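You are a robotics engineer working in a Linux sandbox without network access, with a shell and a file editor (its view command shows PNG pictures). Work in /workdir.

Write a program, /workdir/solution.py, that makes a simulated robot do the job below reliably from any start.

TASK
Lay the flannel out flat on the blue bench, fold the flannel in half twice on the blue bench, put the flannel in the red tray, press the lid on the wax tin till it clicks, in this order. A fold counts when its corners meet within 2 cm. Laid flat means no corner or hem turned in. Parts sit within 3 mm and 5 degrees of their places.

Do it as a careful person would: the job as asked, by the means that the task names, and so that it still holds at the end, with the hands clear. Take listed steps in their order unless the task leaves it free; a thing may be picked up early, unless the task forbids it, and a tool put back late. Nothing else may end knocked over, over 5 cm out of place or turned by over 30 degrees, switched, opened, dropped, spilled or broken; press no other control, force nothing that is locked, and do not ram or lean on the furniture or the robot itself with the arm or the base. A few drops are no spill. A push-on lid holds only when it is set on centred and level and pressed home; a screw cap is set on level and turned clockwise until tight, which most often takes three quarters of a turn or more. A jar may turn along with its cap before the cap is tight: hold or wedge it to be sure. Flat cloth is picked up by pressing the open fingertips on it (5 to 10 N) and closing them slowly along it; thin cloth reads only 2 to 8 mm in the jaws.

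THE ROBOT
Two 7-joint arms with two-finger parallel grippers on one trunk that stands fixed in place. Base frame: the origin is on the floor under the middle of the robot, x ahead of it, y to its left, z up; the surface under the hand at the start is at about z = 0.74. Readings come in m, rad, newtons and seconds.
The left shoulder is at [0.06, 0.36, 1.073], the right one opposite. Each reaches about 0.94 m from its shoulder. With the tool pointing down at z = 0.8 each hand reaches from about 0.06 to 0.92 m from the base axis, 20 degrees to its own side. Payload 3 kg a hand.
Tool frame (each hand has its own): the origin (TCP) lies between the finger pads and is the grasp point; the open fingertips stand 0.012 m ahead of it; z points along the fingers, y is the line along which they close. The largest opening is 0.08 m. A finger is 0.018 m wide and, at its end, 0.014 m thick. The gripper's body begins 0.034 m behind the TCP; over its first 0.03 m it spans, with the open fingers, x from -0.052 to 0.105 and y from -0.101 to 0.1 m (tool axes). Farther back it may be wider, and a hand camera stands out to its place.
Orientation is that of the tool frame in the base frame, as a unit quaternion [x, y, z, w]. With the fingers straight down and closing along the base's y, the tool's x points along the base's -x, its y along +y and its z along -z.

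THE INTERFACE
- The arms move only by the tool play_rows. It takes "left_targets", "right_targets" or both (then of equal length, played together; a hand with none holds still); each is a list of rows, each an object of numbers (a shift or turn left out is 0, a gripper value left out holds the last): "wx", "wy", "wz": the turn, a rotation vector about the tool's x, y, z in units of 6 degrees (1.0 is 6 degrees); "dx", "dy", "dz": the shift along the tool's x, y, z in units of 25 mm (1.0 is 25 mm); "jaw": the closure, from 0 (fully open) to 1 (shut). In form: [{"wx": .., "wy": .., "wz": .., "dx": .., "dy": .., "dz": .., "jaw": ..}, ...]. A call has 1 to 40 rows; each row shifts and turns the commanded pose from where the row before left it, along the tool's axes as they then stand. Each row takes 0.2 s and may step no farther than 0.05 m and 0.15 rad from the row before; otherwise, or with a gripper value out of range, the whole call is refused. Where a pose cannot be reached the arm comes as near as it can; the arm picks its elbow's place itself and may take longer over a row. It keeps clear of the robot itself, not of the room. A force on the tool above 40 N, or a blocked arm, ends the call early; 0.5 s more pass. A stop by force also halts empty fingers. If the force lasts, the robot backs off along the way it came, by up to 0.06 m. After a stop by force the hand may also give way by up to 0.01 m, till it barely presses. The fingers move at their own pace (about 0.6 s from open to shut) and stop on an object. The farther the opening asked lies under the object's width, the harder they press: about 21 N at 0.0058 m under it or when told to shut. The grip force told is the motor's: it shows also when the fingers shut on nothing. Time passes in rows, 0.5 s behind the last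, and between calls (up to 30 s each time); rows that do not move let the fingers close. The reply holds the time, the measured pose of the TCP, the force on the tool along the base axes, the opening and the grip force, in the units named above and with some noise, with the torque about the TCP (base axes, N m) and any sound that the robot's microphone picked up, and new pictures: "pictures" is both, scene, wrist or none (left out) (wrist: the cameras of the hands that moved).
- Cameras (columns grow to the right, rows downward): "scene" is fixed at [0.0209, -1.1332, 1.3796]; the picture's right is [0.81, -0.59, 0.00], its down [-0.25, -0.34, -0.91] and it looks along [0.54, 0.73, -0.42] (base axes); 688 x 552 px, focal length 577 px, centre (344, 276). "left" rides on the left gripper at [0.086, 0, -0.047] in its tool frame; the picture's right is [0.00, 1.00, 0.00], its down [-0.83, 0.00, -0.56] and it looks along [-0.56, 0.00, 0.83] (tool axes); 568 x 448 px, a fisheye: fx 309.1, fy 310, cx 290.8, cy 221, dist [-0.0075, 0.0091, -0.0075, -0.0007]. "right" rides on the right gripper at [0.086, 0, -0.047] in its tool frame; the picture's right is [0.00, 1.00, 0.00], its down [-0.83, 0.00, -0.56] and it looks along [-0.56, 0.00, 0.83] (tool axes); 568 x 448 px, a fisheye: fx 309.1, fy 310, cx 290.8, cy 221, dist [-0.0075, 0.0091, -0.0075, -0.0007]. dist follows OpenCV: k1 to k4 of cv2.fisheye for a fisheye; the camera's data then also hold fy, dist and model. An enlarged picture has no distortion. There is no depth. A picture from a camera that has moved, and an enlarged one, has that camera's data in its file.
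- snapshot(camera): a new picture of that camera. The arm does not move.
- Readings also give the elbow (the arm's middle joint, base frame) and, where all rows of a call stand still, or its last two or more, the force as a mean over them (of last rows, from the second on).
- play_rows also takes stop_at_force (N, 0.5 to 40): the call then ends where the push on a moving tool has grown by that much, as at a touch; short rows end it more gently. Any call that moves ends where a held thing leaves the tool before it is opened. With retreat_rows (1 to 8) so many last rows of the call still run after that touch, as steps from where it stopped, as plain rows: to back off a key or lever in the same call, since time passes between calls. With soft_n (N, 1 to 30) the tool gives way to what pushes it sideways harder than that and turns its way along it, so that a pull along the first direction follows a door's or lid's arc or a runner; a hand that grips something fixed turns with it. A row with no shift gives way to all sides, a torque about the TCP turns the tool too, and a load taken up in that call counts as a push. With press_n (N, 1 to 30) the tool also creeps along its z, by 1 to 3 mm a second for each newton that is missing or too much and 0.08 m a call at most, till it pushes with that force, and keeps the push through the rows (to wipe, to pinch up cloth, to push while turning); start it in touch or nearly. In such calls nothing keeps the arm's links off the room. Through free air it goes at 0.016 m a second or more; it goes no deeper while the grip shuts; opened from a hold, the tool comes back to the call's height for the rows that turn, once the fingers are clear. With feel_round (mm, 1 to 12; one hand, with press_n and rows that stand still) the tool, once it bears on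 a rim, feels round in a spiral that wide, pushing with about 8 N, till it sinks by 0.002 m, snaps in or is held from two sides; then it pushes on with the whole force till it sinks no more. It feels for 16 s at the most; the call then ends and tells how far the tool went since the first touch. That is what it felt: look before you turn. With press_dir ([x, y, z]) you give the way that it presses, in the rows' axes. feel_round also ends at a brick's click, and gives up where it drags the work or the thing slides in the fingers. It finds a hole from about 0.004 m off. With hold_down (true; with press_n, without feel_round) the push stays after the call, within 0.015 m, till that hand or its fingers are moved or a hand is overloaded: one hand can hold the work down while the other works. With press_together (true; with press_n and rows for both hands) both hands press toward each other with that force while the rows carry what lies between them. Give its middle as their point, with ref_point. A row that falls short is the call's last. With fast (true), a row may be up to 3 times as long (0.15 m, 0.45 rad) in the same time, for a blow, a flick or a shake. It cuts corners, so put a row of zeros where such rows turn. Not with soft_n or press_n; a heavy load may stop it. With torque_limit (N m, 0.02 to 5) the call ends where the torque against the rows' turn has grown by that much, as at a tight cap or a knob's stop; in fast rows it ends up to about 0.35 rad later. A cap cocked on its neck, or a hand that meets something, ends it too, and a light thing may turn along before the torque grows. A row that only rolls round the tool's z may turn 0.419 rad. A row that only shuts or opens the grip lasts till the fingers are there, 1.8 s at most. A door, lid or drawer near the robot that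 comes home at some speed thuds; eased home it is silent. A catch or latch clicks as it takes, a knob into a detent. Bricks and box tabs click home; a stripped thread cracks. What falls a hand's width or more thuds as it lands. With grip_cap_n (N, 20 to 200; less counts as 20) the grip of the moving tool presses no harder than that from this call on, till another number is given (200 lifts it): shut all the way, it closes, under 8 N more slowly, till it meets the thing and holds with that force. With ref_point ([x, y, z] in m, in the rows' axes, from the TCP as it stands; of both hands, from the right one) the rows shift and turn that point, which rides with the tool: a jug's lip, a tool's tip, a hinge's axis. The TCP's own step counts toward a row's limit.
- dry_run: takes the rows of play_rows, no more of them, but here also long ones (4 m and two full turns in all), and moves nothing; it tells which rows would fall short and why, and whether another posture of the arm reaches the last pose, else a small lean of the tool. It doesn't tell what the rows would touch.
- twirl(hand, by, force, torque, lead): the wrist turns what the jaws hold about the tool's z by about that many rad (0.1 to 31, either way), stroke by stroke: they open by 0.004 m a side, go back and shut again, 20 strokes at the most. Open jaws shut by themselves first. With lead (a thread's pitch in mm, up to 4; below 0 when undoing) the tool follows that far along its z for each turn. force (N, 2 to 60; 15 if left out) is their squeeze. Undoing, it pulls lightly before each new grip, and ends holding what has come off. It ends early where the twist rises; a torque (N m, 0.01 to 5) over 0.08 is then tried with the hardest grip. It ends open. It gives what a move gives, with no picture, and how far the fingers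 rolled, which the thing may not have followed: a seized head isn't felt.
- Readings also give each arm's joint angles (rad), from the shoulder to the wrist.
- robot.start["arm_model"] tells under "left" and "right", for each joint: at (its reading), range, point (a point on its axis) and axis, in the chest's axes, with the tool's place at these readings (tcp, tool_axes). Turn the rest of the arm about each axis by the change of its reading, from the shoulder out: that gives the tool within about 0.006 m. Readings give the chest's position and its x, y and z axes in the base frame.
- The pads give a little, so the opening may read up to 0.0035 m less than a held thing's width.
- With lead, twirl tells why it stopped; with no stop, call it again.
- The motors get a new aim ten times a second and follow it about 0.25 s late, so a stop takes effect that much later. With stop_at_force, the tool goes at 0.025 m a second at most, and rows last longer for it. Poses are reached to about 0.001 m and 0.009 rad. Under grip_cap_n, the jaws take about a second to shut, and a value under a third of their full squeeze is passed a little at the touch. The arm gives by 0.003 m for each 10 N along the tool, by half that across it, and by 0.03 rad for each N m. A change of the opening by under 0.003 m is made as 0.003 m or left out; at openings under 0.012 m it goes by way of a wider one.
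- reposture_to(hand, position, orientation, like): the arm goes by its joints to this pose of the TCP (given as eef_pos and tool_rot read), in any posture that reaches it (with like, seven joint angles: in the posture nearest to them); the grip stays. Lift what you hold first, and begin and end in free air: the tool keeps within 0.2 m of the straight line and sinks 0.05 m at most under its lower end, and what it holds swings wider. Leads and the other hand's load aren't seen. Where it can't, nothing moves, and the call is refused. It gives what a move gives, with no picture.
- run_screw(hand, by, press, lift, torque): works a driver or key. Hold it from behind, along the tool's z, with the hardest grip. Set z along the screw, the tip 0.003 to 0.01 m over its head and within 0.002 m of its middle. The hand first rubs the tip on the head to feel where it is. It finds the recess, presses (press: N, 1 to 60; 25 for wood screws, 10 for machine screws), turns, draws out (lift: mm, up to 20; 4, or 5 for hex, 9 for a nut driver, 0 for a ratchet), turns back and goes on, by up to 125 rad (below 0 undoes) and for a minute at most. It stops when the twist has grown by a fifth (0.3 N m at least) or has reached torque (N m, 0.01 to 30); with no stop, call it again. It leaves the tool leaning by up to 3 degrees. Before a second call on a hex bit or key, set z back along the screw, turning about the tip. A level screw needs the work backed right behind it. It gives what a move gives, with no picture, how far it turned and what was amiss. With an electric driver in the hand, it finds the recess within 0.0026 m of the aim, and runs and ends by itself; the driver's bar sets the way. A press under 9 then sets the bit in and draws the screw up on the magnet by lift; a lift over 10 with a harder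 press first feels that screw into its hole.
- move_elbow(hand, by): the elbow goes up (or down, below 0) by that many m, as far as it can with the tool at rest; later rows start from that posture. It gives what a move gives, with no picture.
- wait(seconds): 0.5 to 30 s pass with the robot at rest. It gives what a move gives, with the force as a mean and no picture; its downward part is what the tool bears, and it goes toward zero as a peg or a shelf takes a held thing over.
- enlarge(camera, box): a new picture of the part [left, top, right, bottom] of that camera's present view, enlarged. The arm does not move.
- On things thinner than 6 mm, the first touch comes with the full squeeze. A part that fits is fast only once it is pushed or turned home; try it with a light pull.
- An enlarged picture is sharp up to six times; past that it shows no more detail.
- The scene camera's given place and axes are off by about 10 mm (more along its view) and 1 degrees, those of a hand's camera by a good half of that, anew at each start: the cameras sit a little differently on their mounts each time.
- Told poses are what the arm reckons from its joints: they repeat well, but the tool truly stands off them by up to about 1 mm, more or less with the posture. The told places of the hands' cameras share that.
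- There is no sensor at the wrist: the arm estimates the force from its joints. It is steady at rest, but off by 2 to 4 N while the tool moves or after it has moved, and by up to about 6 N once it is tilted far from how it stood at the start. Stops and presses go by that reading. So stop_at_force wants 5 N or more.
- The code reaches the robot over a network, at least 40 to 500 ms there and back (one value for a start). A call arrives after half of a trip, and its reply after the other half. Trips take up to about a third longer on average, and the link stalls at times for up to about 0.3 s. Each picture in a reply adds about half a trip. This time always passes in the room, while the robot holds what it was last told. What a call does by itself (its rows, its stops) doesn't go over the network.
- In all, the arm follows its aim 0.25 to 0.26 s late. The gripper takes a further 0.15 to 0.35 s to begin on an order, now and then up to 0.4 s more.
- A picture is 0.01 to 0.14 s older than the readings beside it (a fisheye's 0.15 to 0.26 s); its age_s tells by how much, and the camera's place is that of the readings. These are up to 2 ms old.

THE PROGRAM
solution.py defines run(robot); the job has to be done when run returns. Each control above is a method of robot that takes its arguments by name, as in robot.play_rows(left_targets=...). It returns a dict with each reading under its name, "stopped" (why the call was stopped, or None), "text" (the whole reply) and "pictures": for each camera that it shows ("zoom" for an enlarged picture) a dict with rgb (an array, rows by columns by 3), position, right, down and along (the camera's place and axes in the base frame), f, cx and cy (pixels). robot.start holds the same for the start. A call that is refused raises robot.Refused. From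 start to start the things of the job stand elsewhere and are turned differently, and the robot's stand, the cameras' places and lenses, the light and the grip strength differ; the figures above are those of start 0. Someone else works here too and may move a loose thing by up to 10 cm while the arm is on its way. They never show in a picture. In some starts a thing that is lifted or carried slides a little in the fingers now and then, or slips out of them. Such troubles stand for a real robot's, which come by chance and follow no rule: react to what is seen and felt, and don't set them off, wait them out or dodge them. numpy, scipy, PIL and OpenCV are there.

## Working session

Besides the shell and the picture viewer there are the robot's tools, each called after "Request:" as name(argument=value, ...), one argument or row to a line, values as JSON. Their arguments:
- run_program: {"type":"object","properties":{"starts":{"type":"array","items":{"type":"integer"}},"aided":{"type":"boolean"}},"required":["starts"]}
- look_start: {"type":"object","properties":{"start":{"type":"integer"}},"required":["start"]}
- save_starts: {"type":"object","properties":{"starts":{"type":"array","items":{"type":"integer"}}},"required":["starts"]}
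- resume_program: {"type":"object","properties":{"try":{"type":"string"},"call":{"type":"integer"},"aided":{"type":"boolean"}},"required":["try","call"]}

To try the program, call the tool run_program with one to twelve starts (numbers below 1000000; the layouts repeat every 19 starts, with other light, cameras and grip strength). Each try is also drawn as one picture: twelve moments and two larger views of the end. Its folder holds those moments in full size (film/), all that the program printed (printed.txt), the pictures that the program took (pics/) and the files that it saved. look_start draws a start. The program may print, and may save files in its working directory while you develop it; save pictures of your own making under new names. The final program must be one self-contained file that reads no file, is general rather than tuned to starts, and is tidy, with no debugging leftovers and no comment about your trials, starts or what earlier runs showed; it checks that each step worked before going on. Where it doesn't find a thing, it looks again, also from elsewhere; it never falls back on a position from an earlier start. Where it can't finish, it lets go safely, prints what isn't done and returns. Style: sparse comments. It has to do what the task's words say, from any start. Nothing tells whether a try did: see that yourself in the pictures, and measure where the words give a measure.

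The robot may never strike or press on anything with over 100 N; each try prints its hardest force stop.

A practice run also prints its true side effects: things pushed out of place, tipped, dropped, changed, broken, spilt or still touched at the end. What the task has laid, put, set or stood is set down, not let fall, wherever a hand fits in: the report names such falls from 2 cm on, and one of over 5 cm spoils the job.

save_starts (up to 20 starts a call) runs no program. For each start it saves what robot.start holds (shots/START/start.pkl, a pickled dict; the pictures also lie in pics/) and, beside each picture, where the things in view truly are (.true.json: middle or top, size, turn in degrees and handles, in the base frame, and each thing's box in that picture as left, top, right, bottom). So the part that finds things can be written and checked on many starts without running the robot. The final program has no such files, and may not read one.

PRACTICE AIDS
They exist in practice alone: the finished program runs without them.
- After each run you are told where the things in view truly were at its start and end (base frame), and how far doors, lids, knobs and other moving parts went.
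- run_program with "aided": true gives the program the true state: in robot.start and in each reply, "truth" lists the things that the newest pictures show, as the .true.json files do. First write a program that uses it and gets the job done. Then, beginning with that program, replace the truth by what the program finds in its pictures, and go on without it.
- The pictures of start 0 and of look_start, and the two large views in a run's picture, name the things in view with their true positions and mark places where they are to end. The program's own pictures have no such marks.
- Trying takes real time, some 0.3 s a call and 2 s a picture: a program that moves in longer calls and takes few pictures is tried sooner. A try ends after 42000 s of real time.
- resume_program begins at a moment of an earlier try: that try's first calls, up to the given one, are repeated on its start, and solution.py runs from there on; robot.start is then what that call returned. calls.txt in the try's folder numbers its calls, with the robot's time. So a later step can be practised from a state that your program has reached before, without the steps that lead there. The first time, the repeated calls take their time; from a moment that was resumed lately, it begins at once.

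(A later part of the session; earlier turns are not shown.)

View /workdir/tmp/m.png

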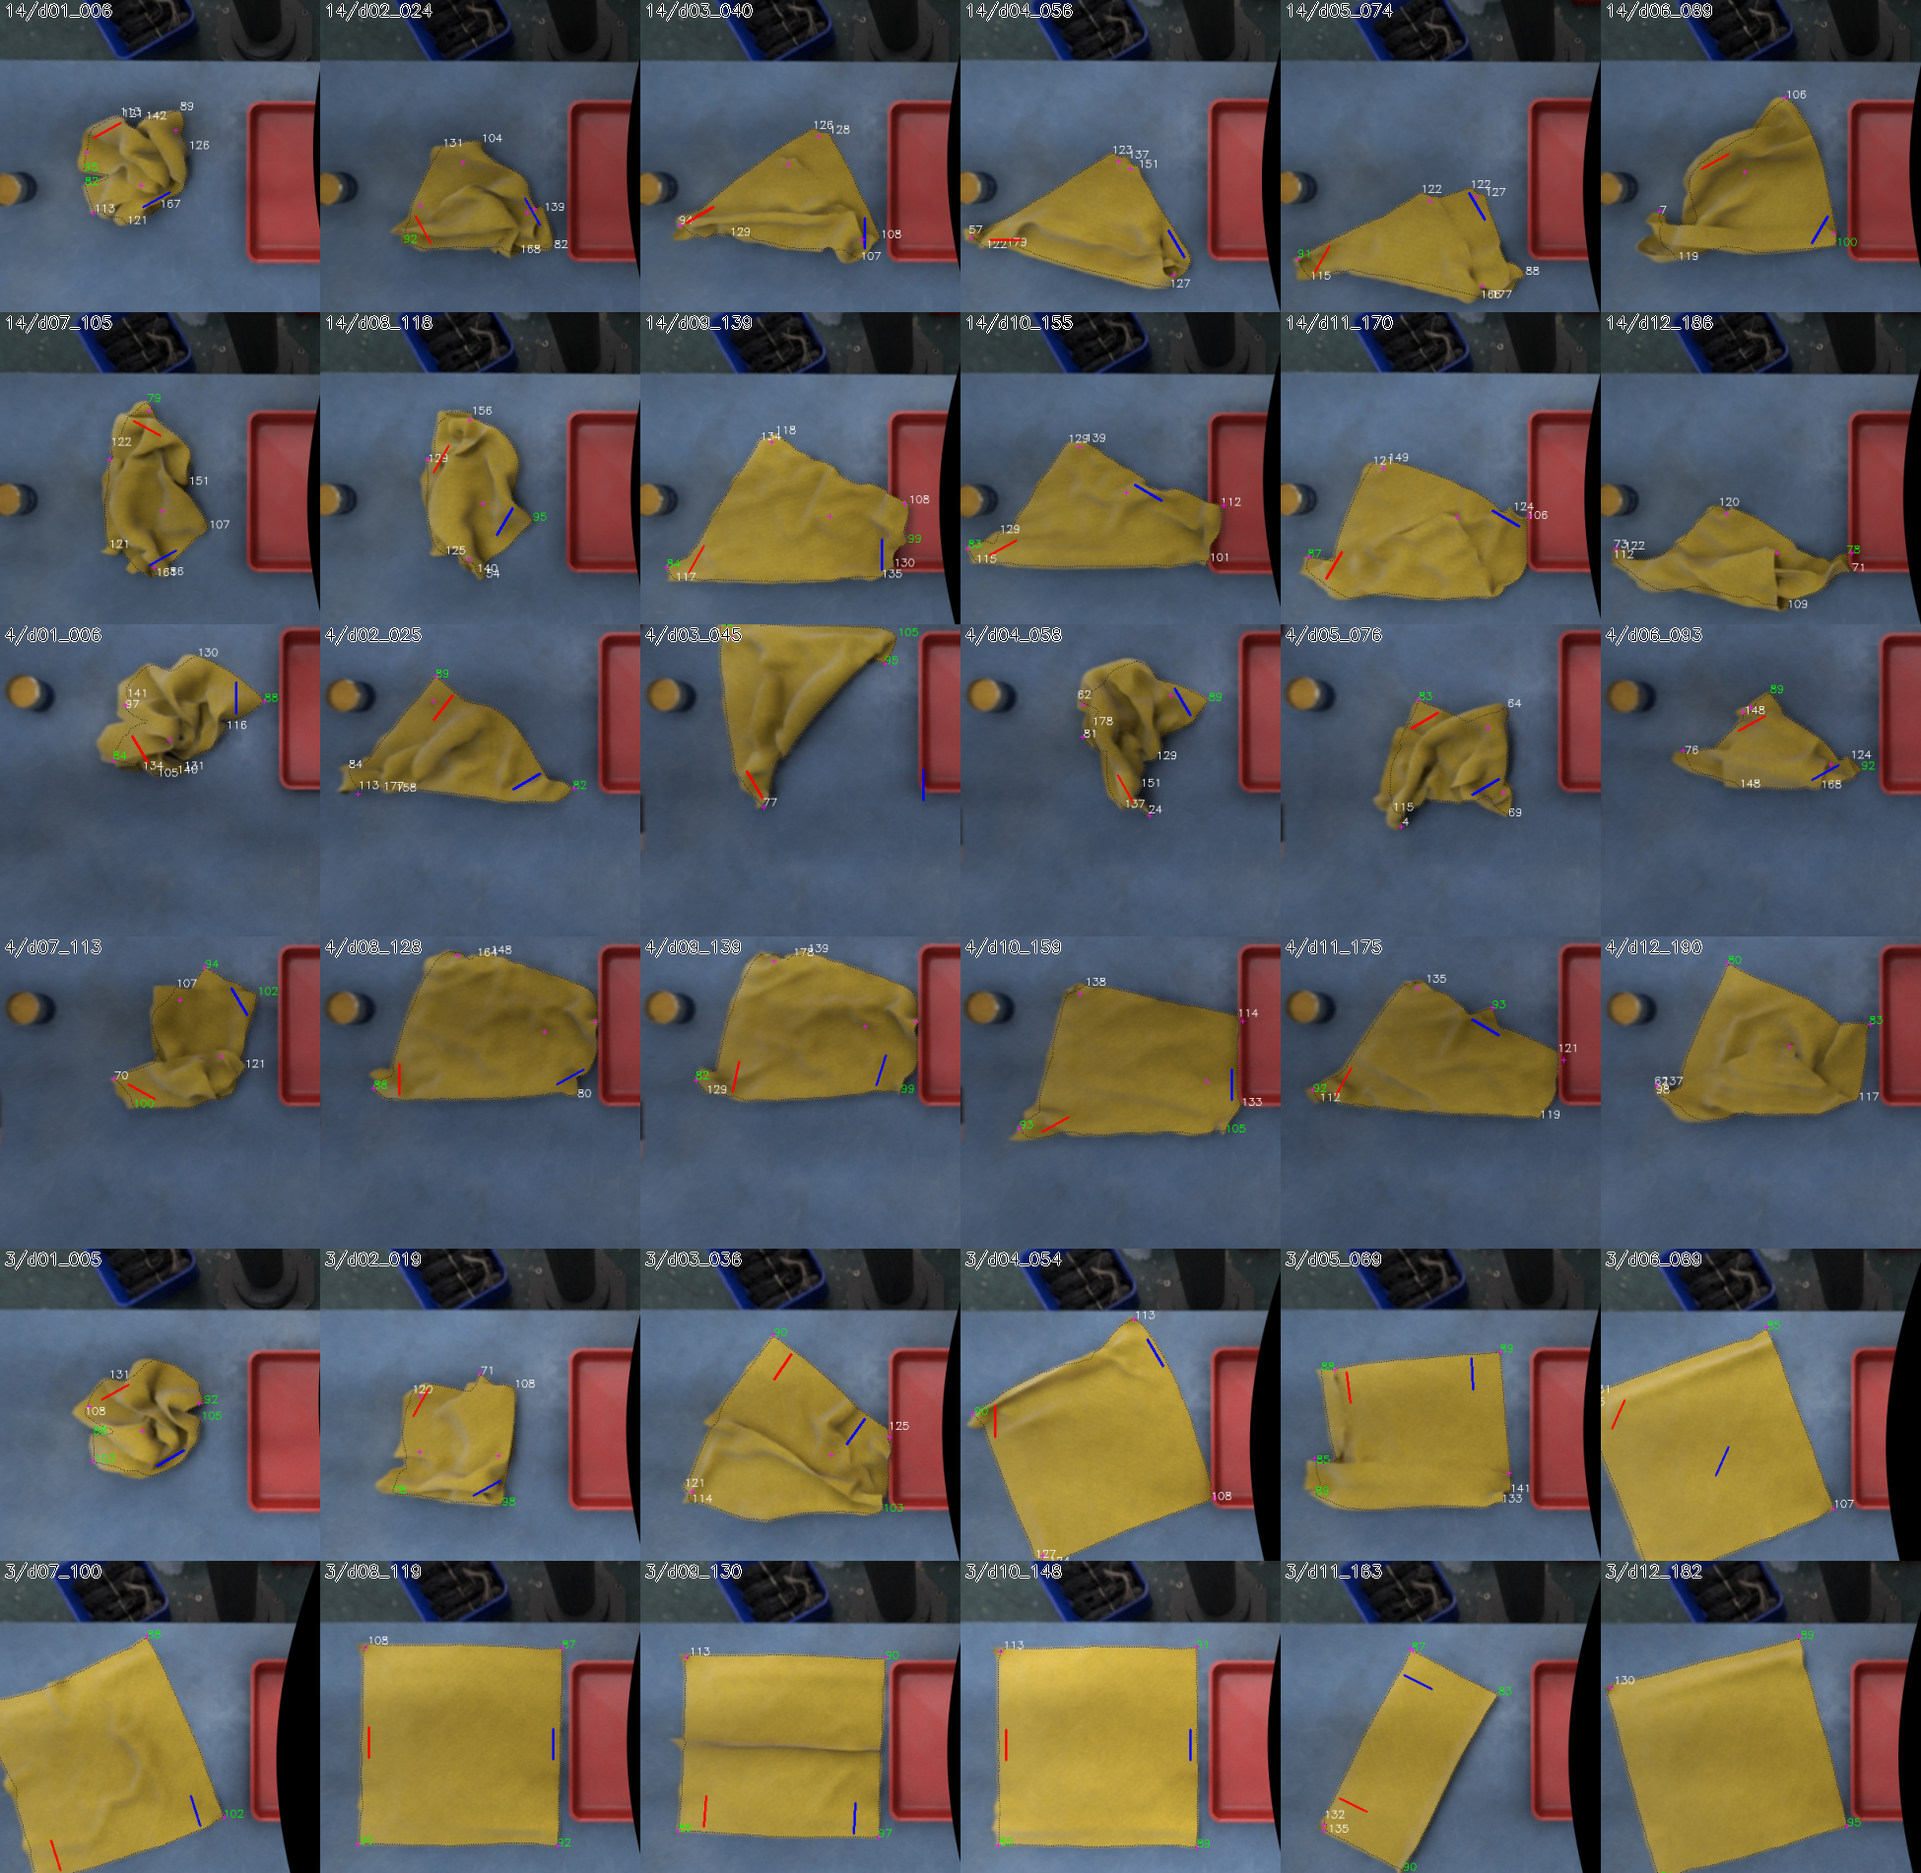

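```bash
cd /workdir; for d in runs/019_start3 runs/019_start12 runs/019_start1; do echo $d; awk '/TRUE/{t=$0} /SHAPE/{print t; print substr($0,1,110)}' $d/log.txt | cut -c1-150 | grep -B1 -E "area (0\.9|1\.0|0\.49|0\.5[01]|0\.2[456])" | grep -v '^--' | tail -16; done; grep -n "" runs/019_start1/log.txt | grep -A14 "^[0-9]*:#14[0-9] " | cut -c1-330 | grep -v TRUE | head -30
```

```text
runs/019_start3
    TRUE [[0.605, -0.126, 0.743], [0.656, -0.209, 0.741], [0.565, -0.215, 0.741], [0.559, -0.031, 0.741]] 0.27 0.798
SHAPE 0 off [-0.1835 -0.1872 -0.1416 -0.1445] stray 0.0255 blunt 0.0332 skew 0.0291 area 0.250 [[0.519, -0.206
    TRUE [[0.857, -0.278, 0.745], [0.735, 0.024, 0.741], [0.432, -0.087, 0.741], [0.553, -0.385, 0.755]] 0.98 0.755
SHAPE 0 off [ 0.0034  0.003  -0.0056 -0.0096] stray 0.0083 blunt 0.0118 skew 0.0017 area 0.990 [[0.438, -0.084
    TRUE [[0.836, -0.302, 0.745], [0.729, 0.01, 0.741], [0.427, -0.119, 0.743], [0.548, -0.4, 0.756]] 0.91 0.756
SHAPE 0 off [-0.0253 -0.0053 -0.0038 -0.0245] stray 0.0098 blunt 0.0105 skew 0.0015 area 0.917 [[0.551, -0.392
    TRUE [[0.774, -0.3, 0.743], [0.777, 0.032, 0.741], [0.446, 0.04, 0.743], [0.446, -0.289, 0.756]] 0.99 0.756
SHAPE 0 off [ 0.0051 -0.0011 -0.0037  0.0013] stray 0.0045 blunt 0.0065 skew 0.0046 area 1.008 [[0.44, -0.292]
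    TRUE [[0.751, -0.301, 0.744], [0.762, 0.034, 0.741], [0.462, 0.045, 0.743], [0.462, -0.286, 0.756]] 0.9 0.765
SHAPE 1 off [-0.0005  0.1357 -0.0007  0.1319] stray 0.0041 blunt 0.0051 skew 0.0048 area 0.909 [[0.753, -0.297
    TRUE [[0.751, -0.301, 0.744], [0.762, 0.034, 0.741], [0.462, 0.045, 0.743], [0.462, -0.286, 0.756]] 0.9 0.765
SHAPE 0 off [-0.0005 -0.0293 -0.0007 -0.0331] stray 0.0041 blunt 0.0051 skew 0.0048 area 0.909 [[0.753, -0.297
    TRUE [[0.775, -0.301, 0.744], [0.779, 0.031, 0.741], [0.445, 0.031, 0.743], [0.453, -0.297, 0.756]] 1.0 0.756
SHAPE 0 off [ 0.0007 -0.0014  0.0001  0.001 ] stray 0.0052 blunt 0.0075 skew 0.0017 area 1.005 [[0.445, 0.03],
    TRUE [[0.832, -0.268, 0.744], [0.744, 0.047, 0.741], [0.427, -0.033, 0.741], [0.513, -0.347, 0.753]] 0.99 0.753
SHAPE 0 off [ 0.0014  0.0038 -0.0007 -0.0075] stray 0.0060 blunt 0.0090 skew 0.0028 area 1.000 [[0.432, -0.034
runs/019_start12
    TRUE [[0.392, 0.075, 0.748], [0.415, -0.259, 0.741], [0.749, -0.234, 0.742], [0.72, 0.095, 0.744]] 0.98 0.751
SHAPE 0 off [ 0.0058 -0.002  -0.0042 -0.0019] stray 0.0050 blunt 0.0025 skew 0.0043 area 1.003 [[0.396, 0.074]
    TRUE [[0.398, -0.083, 0.743], [0.728, -0.152, 0.742], [0.73, -0.15, 0.741], [0.4, -0.08, 0.741]] 0.51 0.753
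SHAPE 1 off [ 0.0032 -0.0009  0.0033 -0.0012] stray 0.0024 blunt 0.0026 skew 0.0051 area 0.506 [[0.402, -0.085
    TRUE [[0.563, -0.164, 0.741], [0.579, -0.159, 0.744], [0.578, -0.16, 0.743], [0.568, -0.158, 0.742]] 0.27 0.761
SHAPE 2 off [ 0.0039 -0.0008  0.0047  0.0023] stray 0.0039 blunt 0.0059 skew 0.0034 area 0.260 [[0.41, -0.163]
    TRUE [[0.468, 0.141, 0.745], [0.472, 0.132, 0.749], [0.471, 0.134, 0.748], [0.478, 0.133, 0.747]] 0.26 0.766
SHAPE 2 off [ 0.0032 -0.0071  0.0006 -0.0091] stray 0.0055 blunt 0.0073 skew 0.0009 area 0.243 [[0.47, 0.136],
runs/019_start1
    TRUE [[0.397, -0.264, 0.741], [0.717, -0.282, 0.741], [0.744, 0.051, 0.741], [0.415, 0.059, 0.754]] 0.96 0.757
SHAPE 0 off [-0.0076 -0.0024  0.0002 -0.0079] stray 0.0052 blunt 0.0068 skew 0.0066 area 0.979 [[0.398, -0.257
    TRUE [[0.411, -0.263, 0.741], [0.735, -0.232, 0.754], [0.709, 0.095, 0.741], [0.378, 0.063, 0.745]] 0.98 0.754
SHAPE 0 off [ 0.0042  0.0015 -0.0008 -0.0024] stray 0.0049 blunt 0.0060 skew 0.0057 area 1.008 [[0.384, 0.067]
240:#140 play_rows t=312.5 real=11.3 stop=None l:[  0.5079  -0.0704   0.7565 -29.7963   0.1626] F[-2.7, -1.5, 6.4] w0.0122 g1.0 r:[  0.6842  -0.1504   0.7555 119.5858  -0.1153] F[-1.4, 0.8, 5.7] w0.0139 g6.1
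241:#141 play_rows t=318.9 real=92.9 stop=None l:[  0.5074  -0.0706   0.7566 -29.9072  -0.0296] F[0.5, -2.1, 10.5] w0.0065 g17.0 r:[  0.6848  -0.1518   0.7558 119.3305   0.1399] F[-1.1, -0.3, 6.6] w0.0038 g37.0
242:#142 play_rows t=320.1 real=17.5 stop=stopped in row 1 (left hand): the arm was blocked (arm near the other arm); the commanded pose is now the measured one l:[  0.5076  -0.0707   0.7582 -29.6562   0.0814] F[-1.8, -2.5, 3.6] w0.0061 g14.6 r:[  0.684   -0.1502   0.7563 119.5858   0.1242] F[-0.2, -0.8, 1.2] w0.0038 g36.8
243:    TEXT left hand out of reach, approached as far as the arm can: row 1 (row 1: the arm would meet the other arm; short by 0.013 m and 0.0 rad)
244:#143 play_rows t=321.0 real=13.4 stop=None l:[  0.5077  -0.0705   0.7599 -29.7967  -0.0589] F[-2.0, -2.1, 2.3] w0.0048 g37.2 r:[  0.6829  -0.1497   0.7834 119.586    0.0577] F[-0.4, -0.5, -0.4] w0.0038 g37.1
245:    TEXT left hand out of reach, approached as far as the arm can: row 1 (row 1: the arm would meet the other arm; short by 0.026 m and 0.0 rad)
246:MISHAP an arm fell short
247:#144 play_rows t=321.8 real=10.5 stop=stopped in row 1 (left hand): the arm was blocked (arm near the other arm); the commanded pose is now the measured one l:[  0.508   -0.0719   0.7623 -29.7965   0.0518] F[-2.1, -3.3, 2.0] w0.0044 g37.1 r:[  0.682   -0.1486   0.7844 119.5858   0.1153] F[0.1, -0.3, 0.4] w0.0038 g37.0
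248:#145 play_rows t=324.2 real=21.4 stop=None l:[  0.5078  -0.0713   0.7605 -29.6563   0.0521] F[-3.3, -1.0, -0.8] w0.0443 g0.0 r:[  0.682   -0.1488   0.7845 119.5858   0.1153] F[0.1, -0.2, 0.5] w0.0447 g0.1
249:#146 play_rows t=324.9 real=7.6 stop=stopped in row 1 (left hand): the arm was blocked (arm near the other arm); the commanded pose is now the measured one l:[  0.5077  -0.0713   0.7604 -29.6563   0.0521] F[-3.4, -1.0, -0.7] w0.0443 g0.1 r:[  0.682   -0.1488   0.7845 119.5858   0.1153] F[0.0, -0.3, 0.5] w0.0447 g0.0 [ 0.3  0
251:    TEXT left hand out of reach, approached as far as the arm can: row 1 (row 1: the arm would meet the other arm; short by 0.031 m and 0.0 rad)
252:TRAY 0.00 [0.706 0.158] 0
253:TRAYFIT 0.000
254:#147 play_rows t=326.4 real=12.7 stop=stopped in row 1 (left hand): the arm was blocked (arm near the other arm); the commanded pose is now the measured one l:[  0.5077  -0.0713   0.7605 -29.7965   0.0518] F[-2.9, -1.4, -1.0] w0.0443 g0.1 r:[  0.682   -0.1488   0.7844 119.5858   0.1153] F[-0.4, -0.6, -0.2] w0.0447 g0.0 [ 0.3
256:    TEXT left hand out of reach, approached as far as the arm can: row 1 (row 1: the arm would meet the other arm; short by 0.039 m and 0.0 rad)
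257:TRAY 0.00 [0.738 0.2  ] 0
258:TRAYFIT 0.000
259:#148 play_rows t=327.9 real=11.8 stop=stopped in row 1 (left hand): the arm was blocked (arm near the other arm); the commanded pose is now the measured one l:[  0.5077  -0.0713   0.7604 -29.6563   0.0521] F[-2.9, -1.4, -0.9] w0.0443 g0.1 r:[  0.682   -0.1488   0.7845 119.5858   0.1153] F[-0.3, -1.0, 0.7] w0.0447 g0.0 [ 0.3 
261:    TEXT left hand out of reach, approached as far as the arm can: row 1 (row 1: the arm would meet the other arm; short by 0.038 m and 0.0 rad)
262:TRAY 0.00 [0.672 0.446] 0
263:TRAYFIT 0.000
264:#149 play_rows t=330.4 real=21.1 stop=None l:[  0.5077  -0.0715   0.7613 -29.6563   0.0521] F[-2.8, -1.0, -1.4] w0.0443 g0.0 r:[  0.6831  -0.148    0.8114 119.586    0.0577] F[-1.3, -1.3, -0.9] w0.0447 g0.0 [ 0.3  0.8  0.5  1.9 -0.6  0.6  0.6] [-0.2  0.8  0.6  1.7 -0.6  0.8 -1.4]
266:    TEXT left hand out of reach, approached as far as the arm can: row 1 (row 1: the arm would meet the other arm; short by 0.039 m and 0.0 rad)
267:TRAY 0.00 [0.664 0.194] 0
268:TRAYFIT 0.000
269:#150 play_rows t=331.9 real=14.7 stop=None l:[  0.5077  -0.0712   0.7663 -29.6565  -0.0586] F[-3.1, -1.0, 0.8] w0.0443 g0.1 r:[  0.6829  -0.1483   0.826  119.5861  -0.1567] F[-0.9, 0.1, 0.1] w0.0447 g0.1 [ 0.3  0.8  0.5  1.9 -0.6  0.6  0.6] [-0.2  0.8  0.6  1.8 -0.6  0.8 -1.4]
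271:    TEXT left hand out of reach, approached as far as the arm can: row 1 (row 1: the arm would meet the other arm; short by 0.034 m and 0.0 rad)
272:TRAY 0.00 [0.74  0.442] 0
273:TRAYFIT 0.000
274:#151 play_rows t=333.4 real=13.9 stop=None l:[  0.5078  -0.0714   0.768  -29.6563   0.0521] F[-2.8, -1.2, 1.0] w0.0443 g0.1 r:[  0.6829  -0.1481   0.8328 119.5858  -0.1153] F[-1.0, -1.2, -0.3] w0.0447 g0.0 [ 0.3  0.8  0.5  1.9 -0.6  0.6  0.6] [-0.2  0.8  0.6  1.8 -0.6  0.8 -1.4]
```

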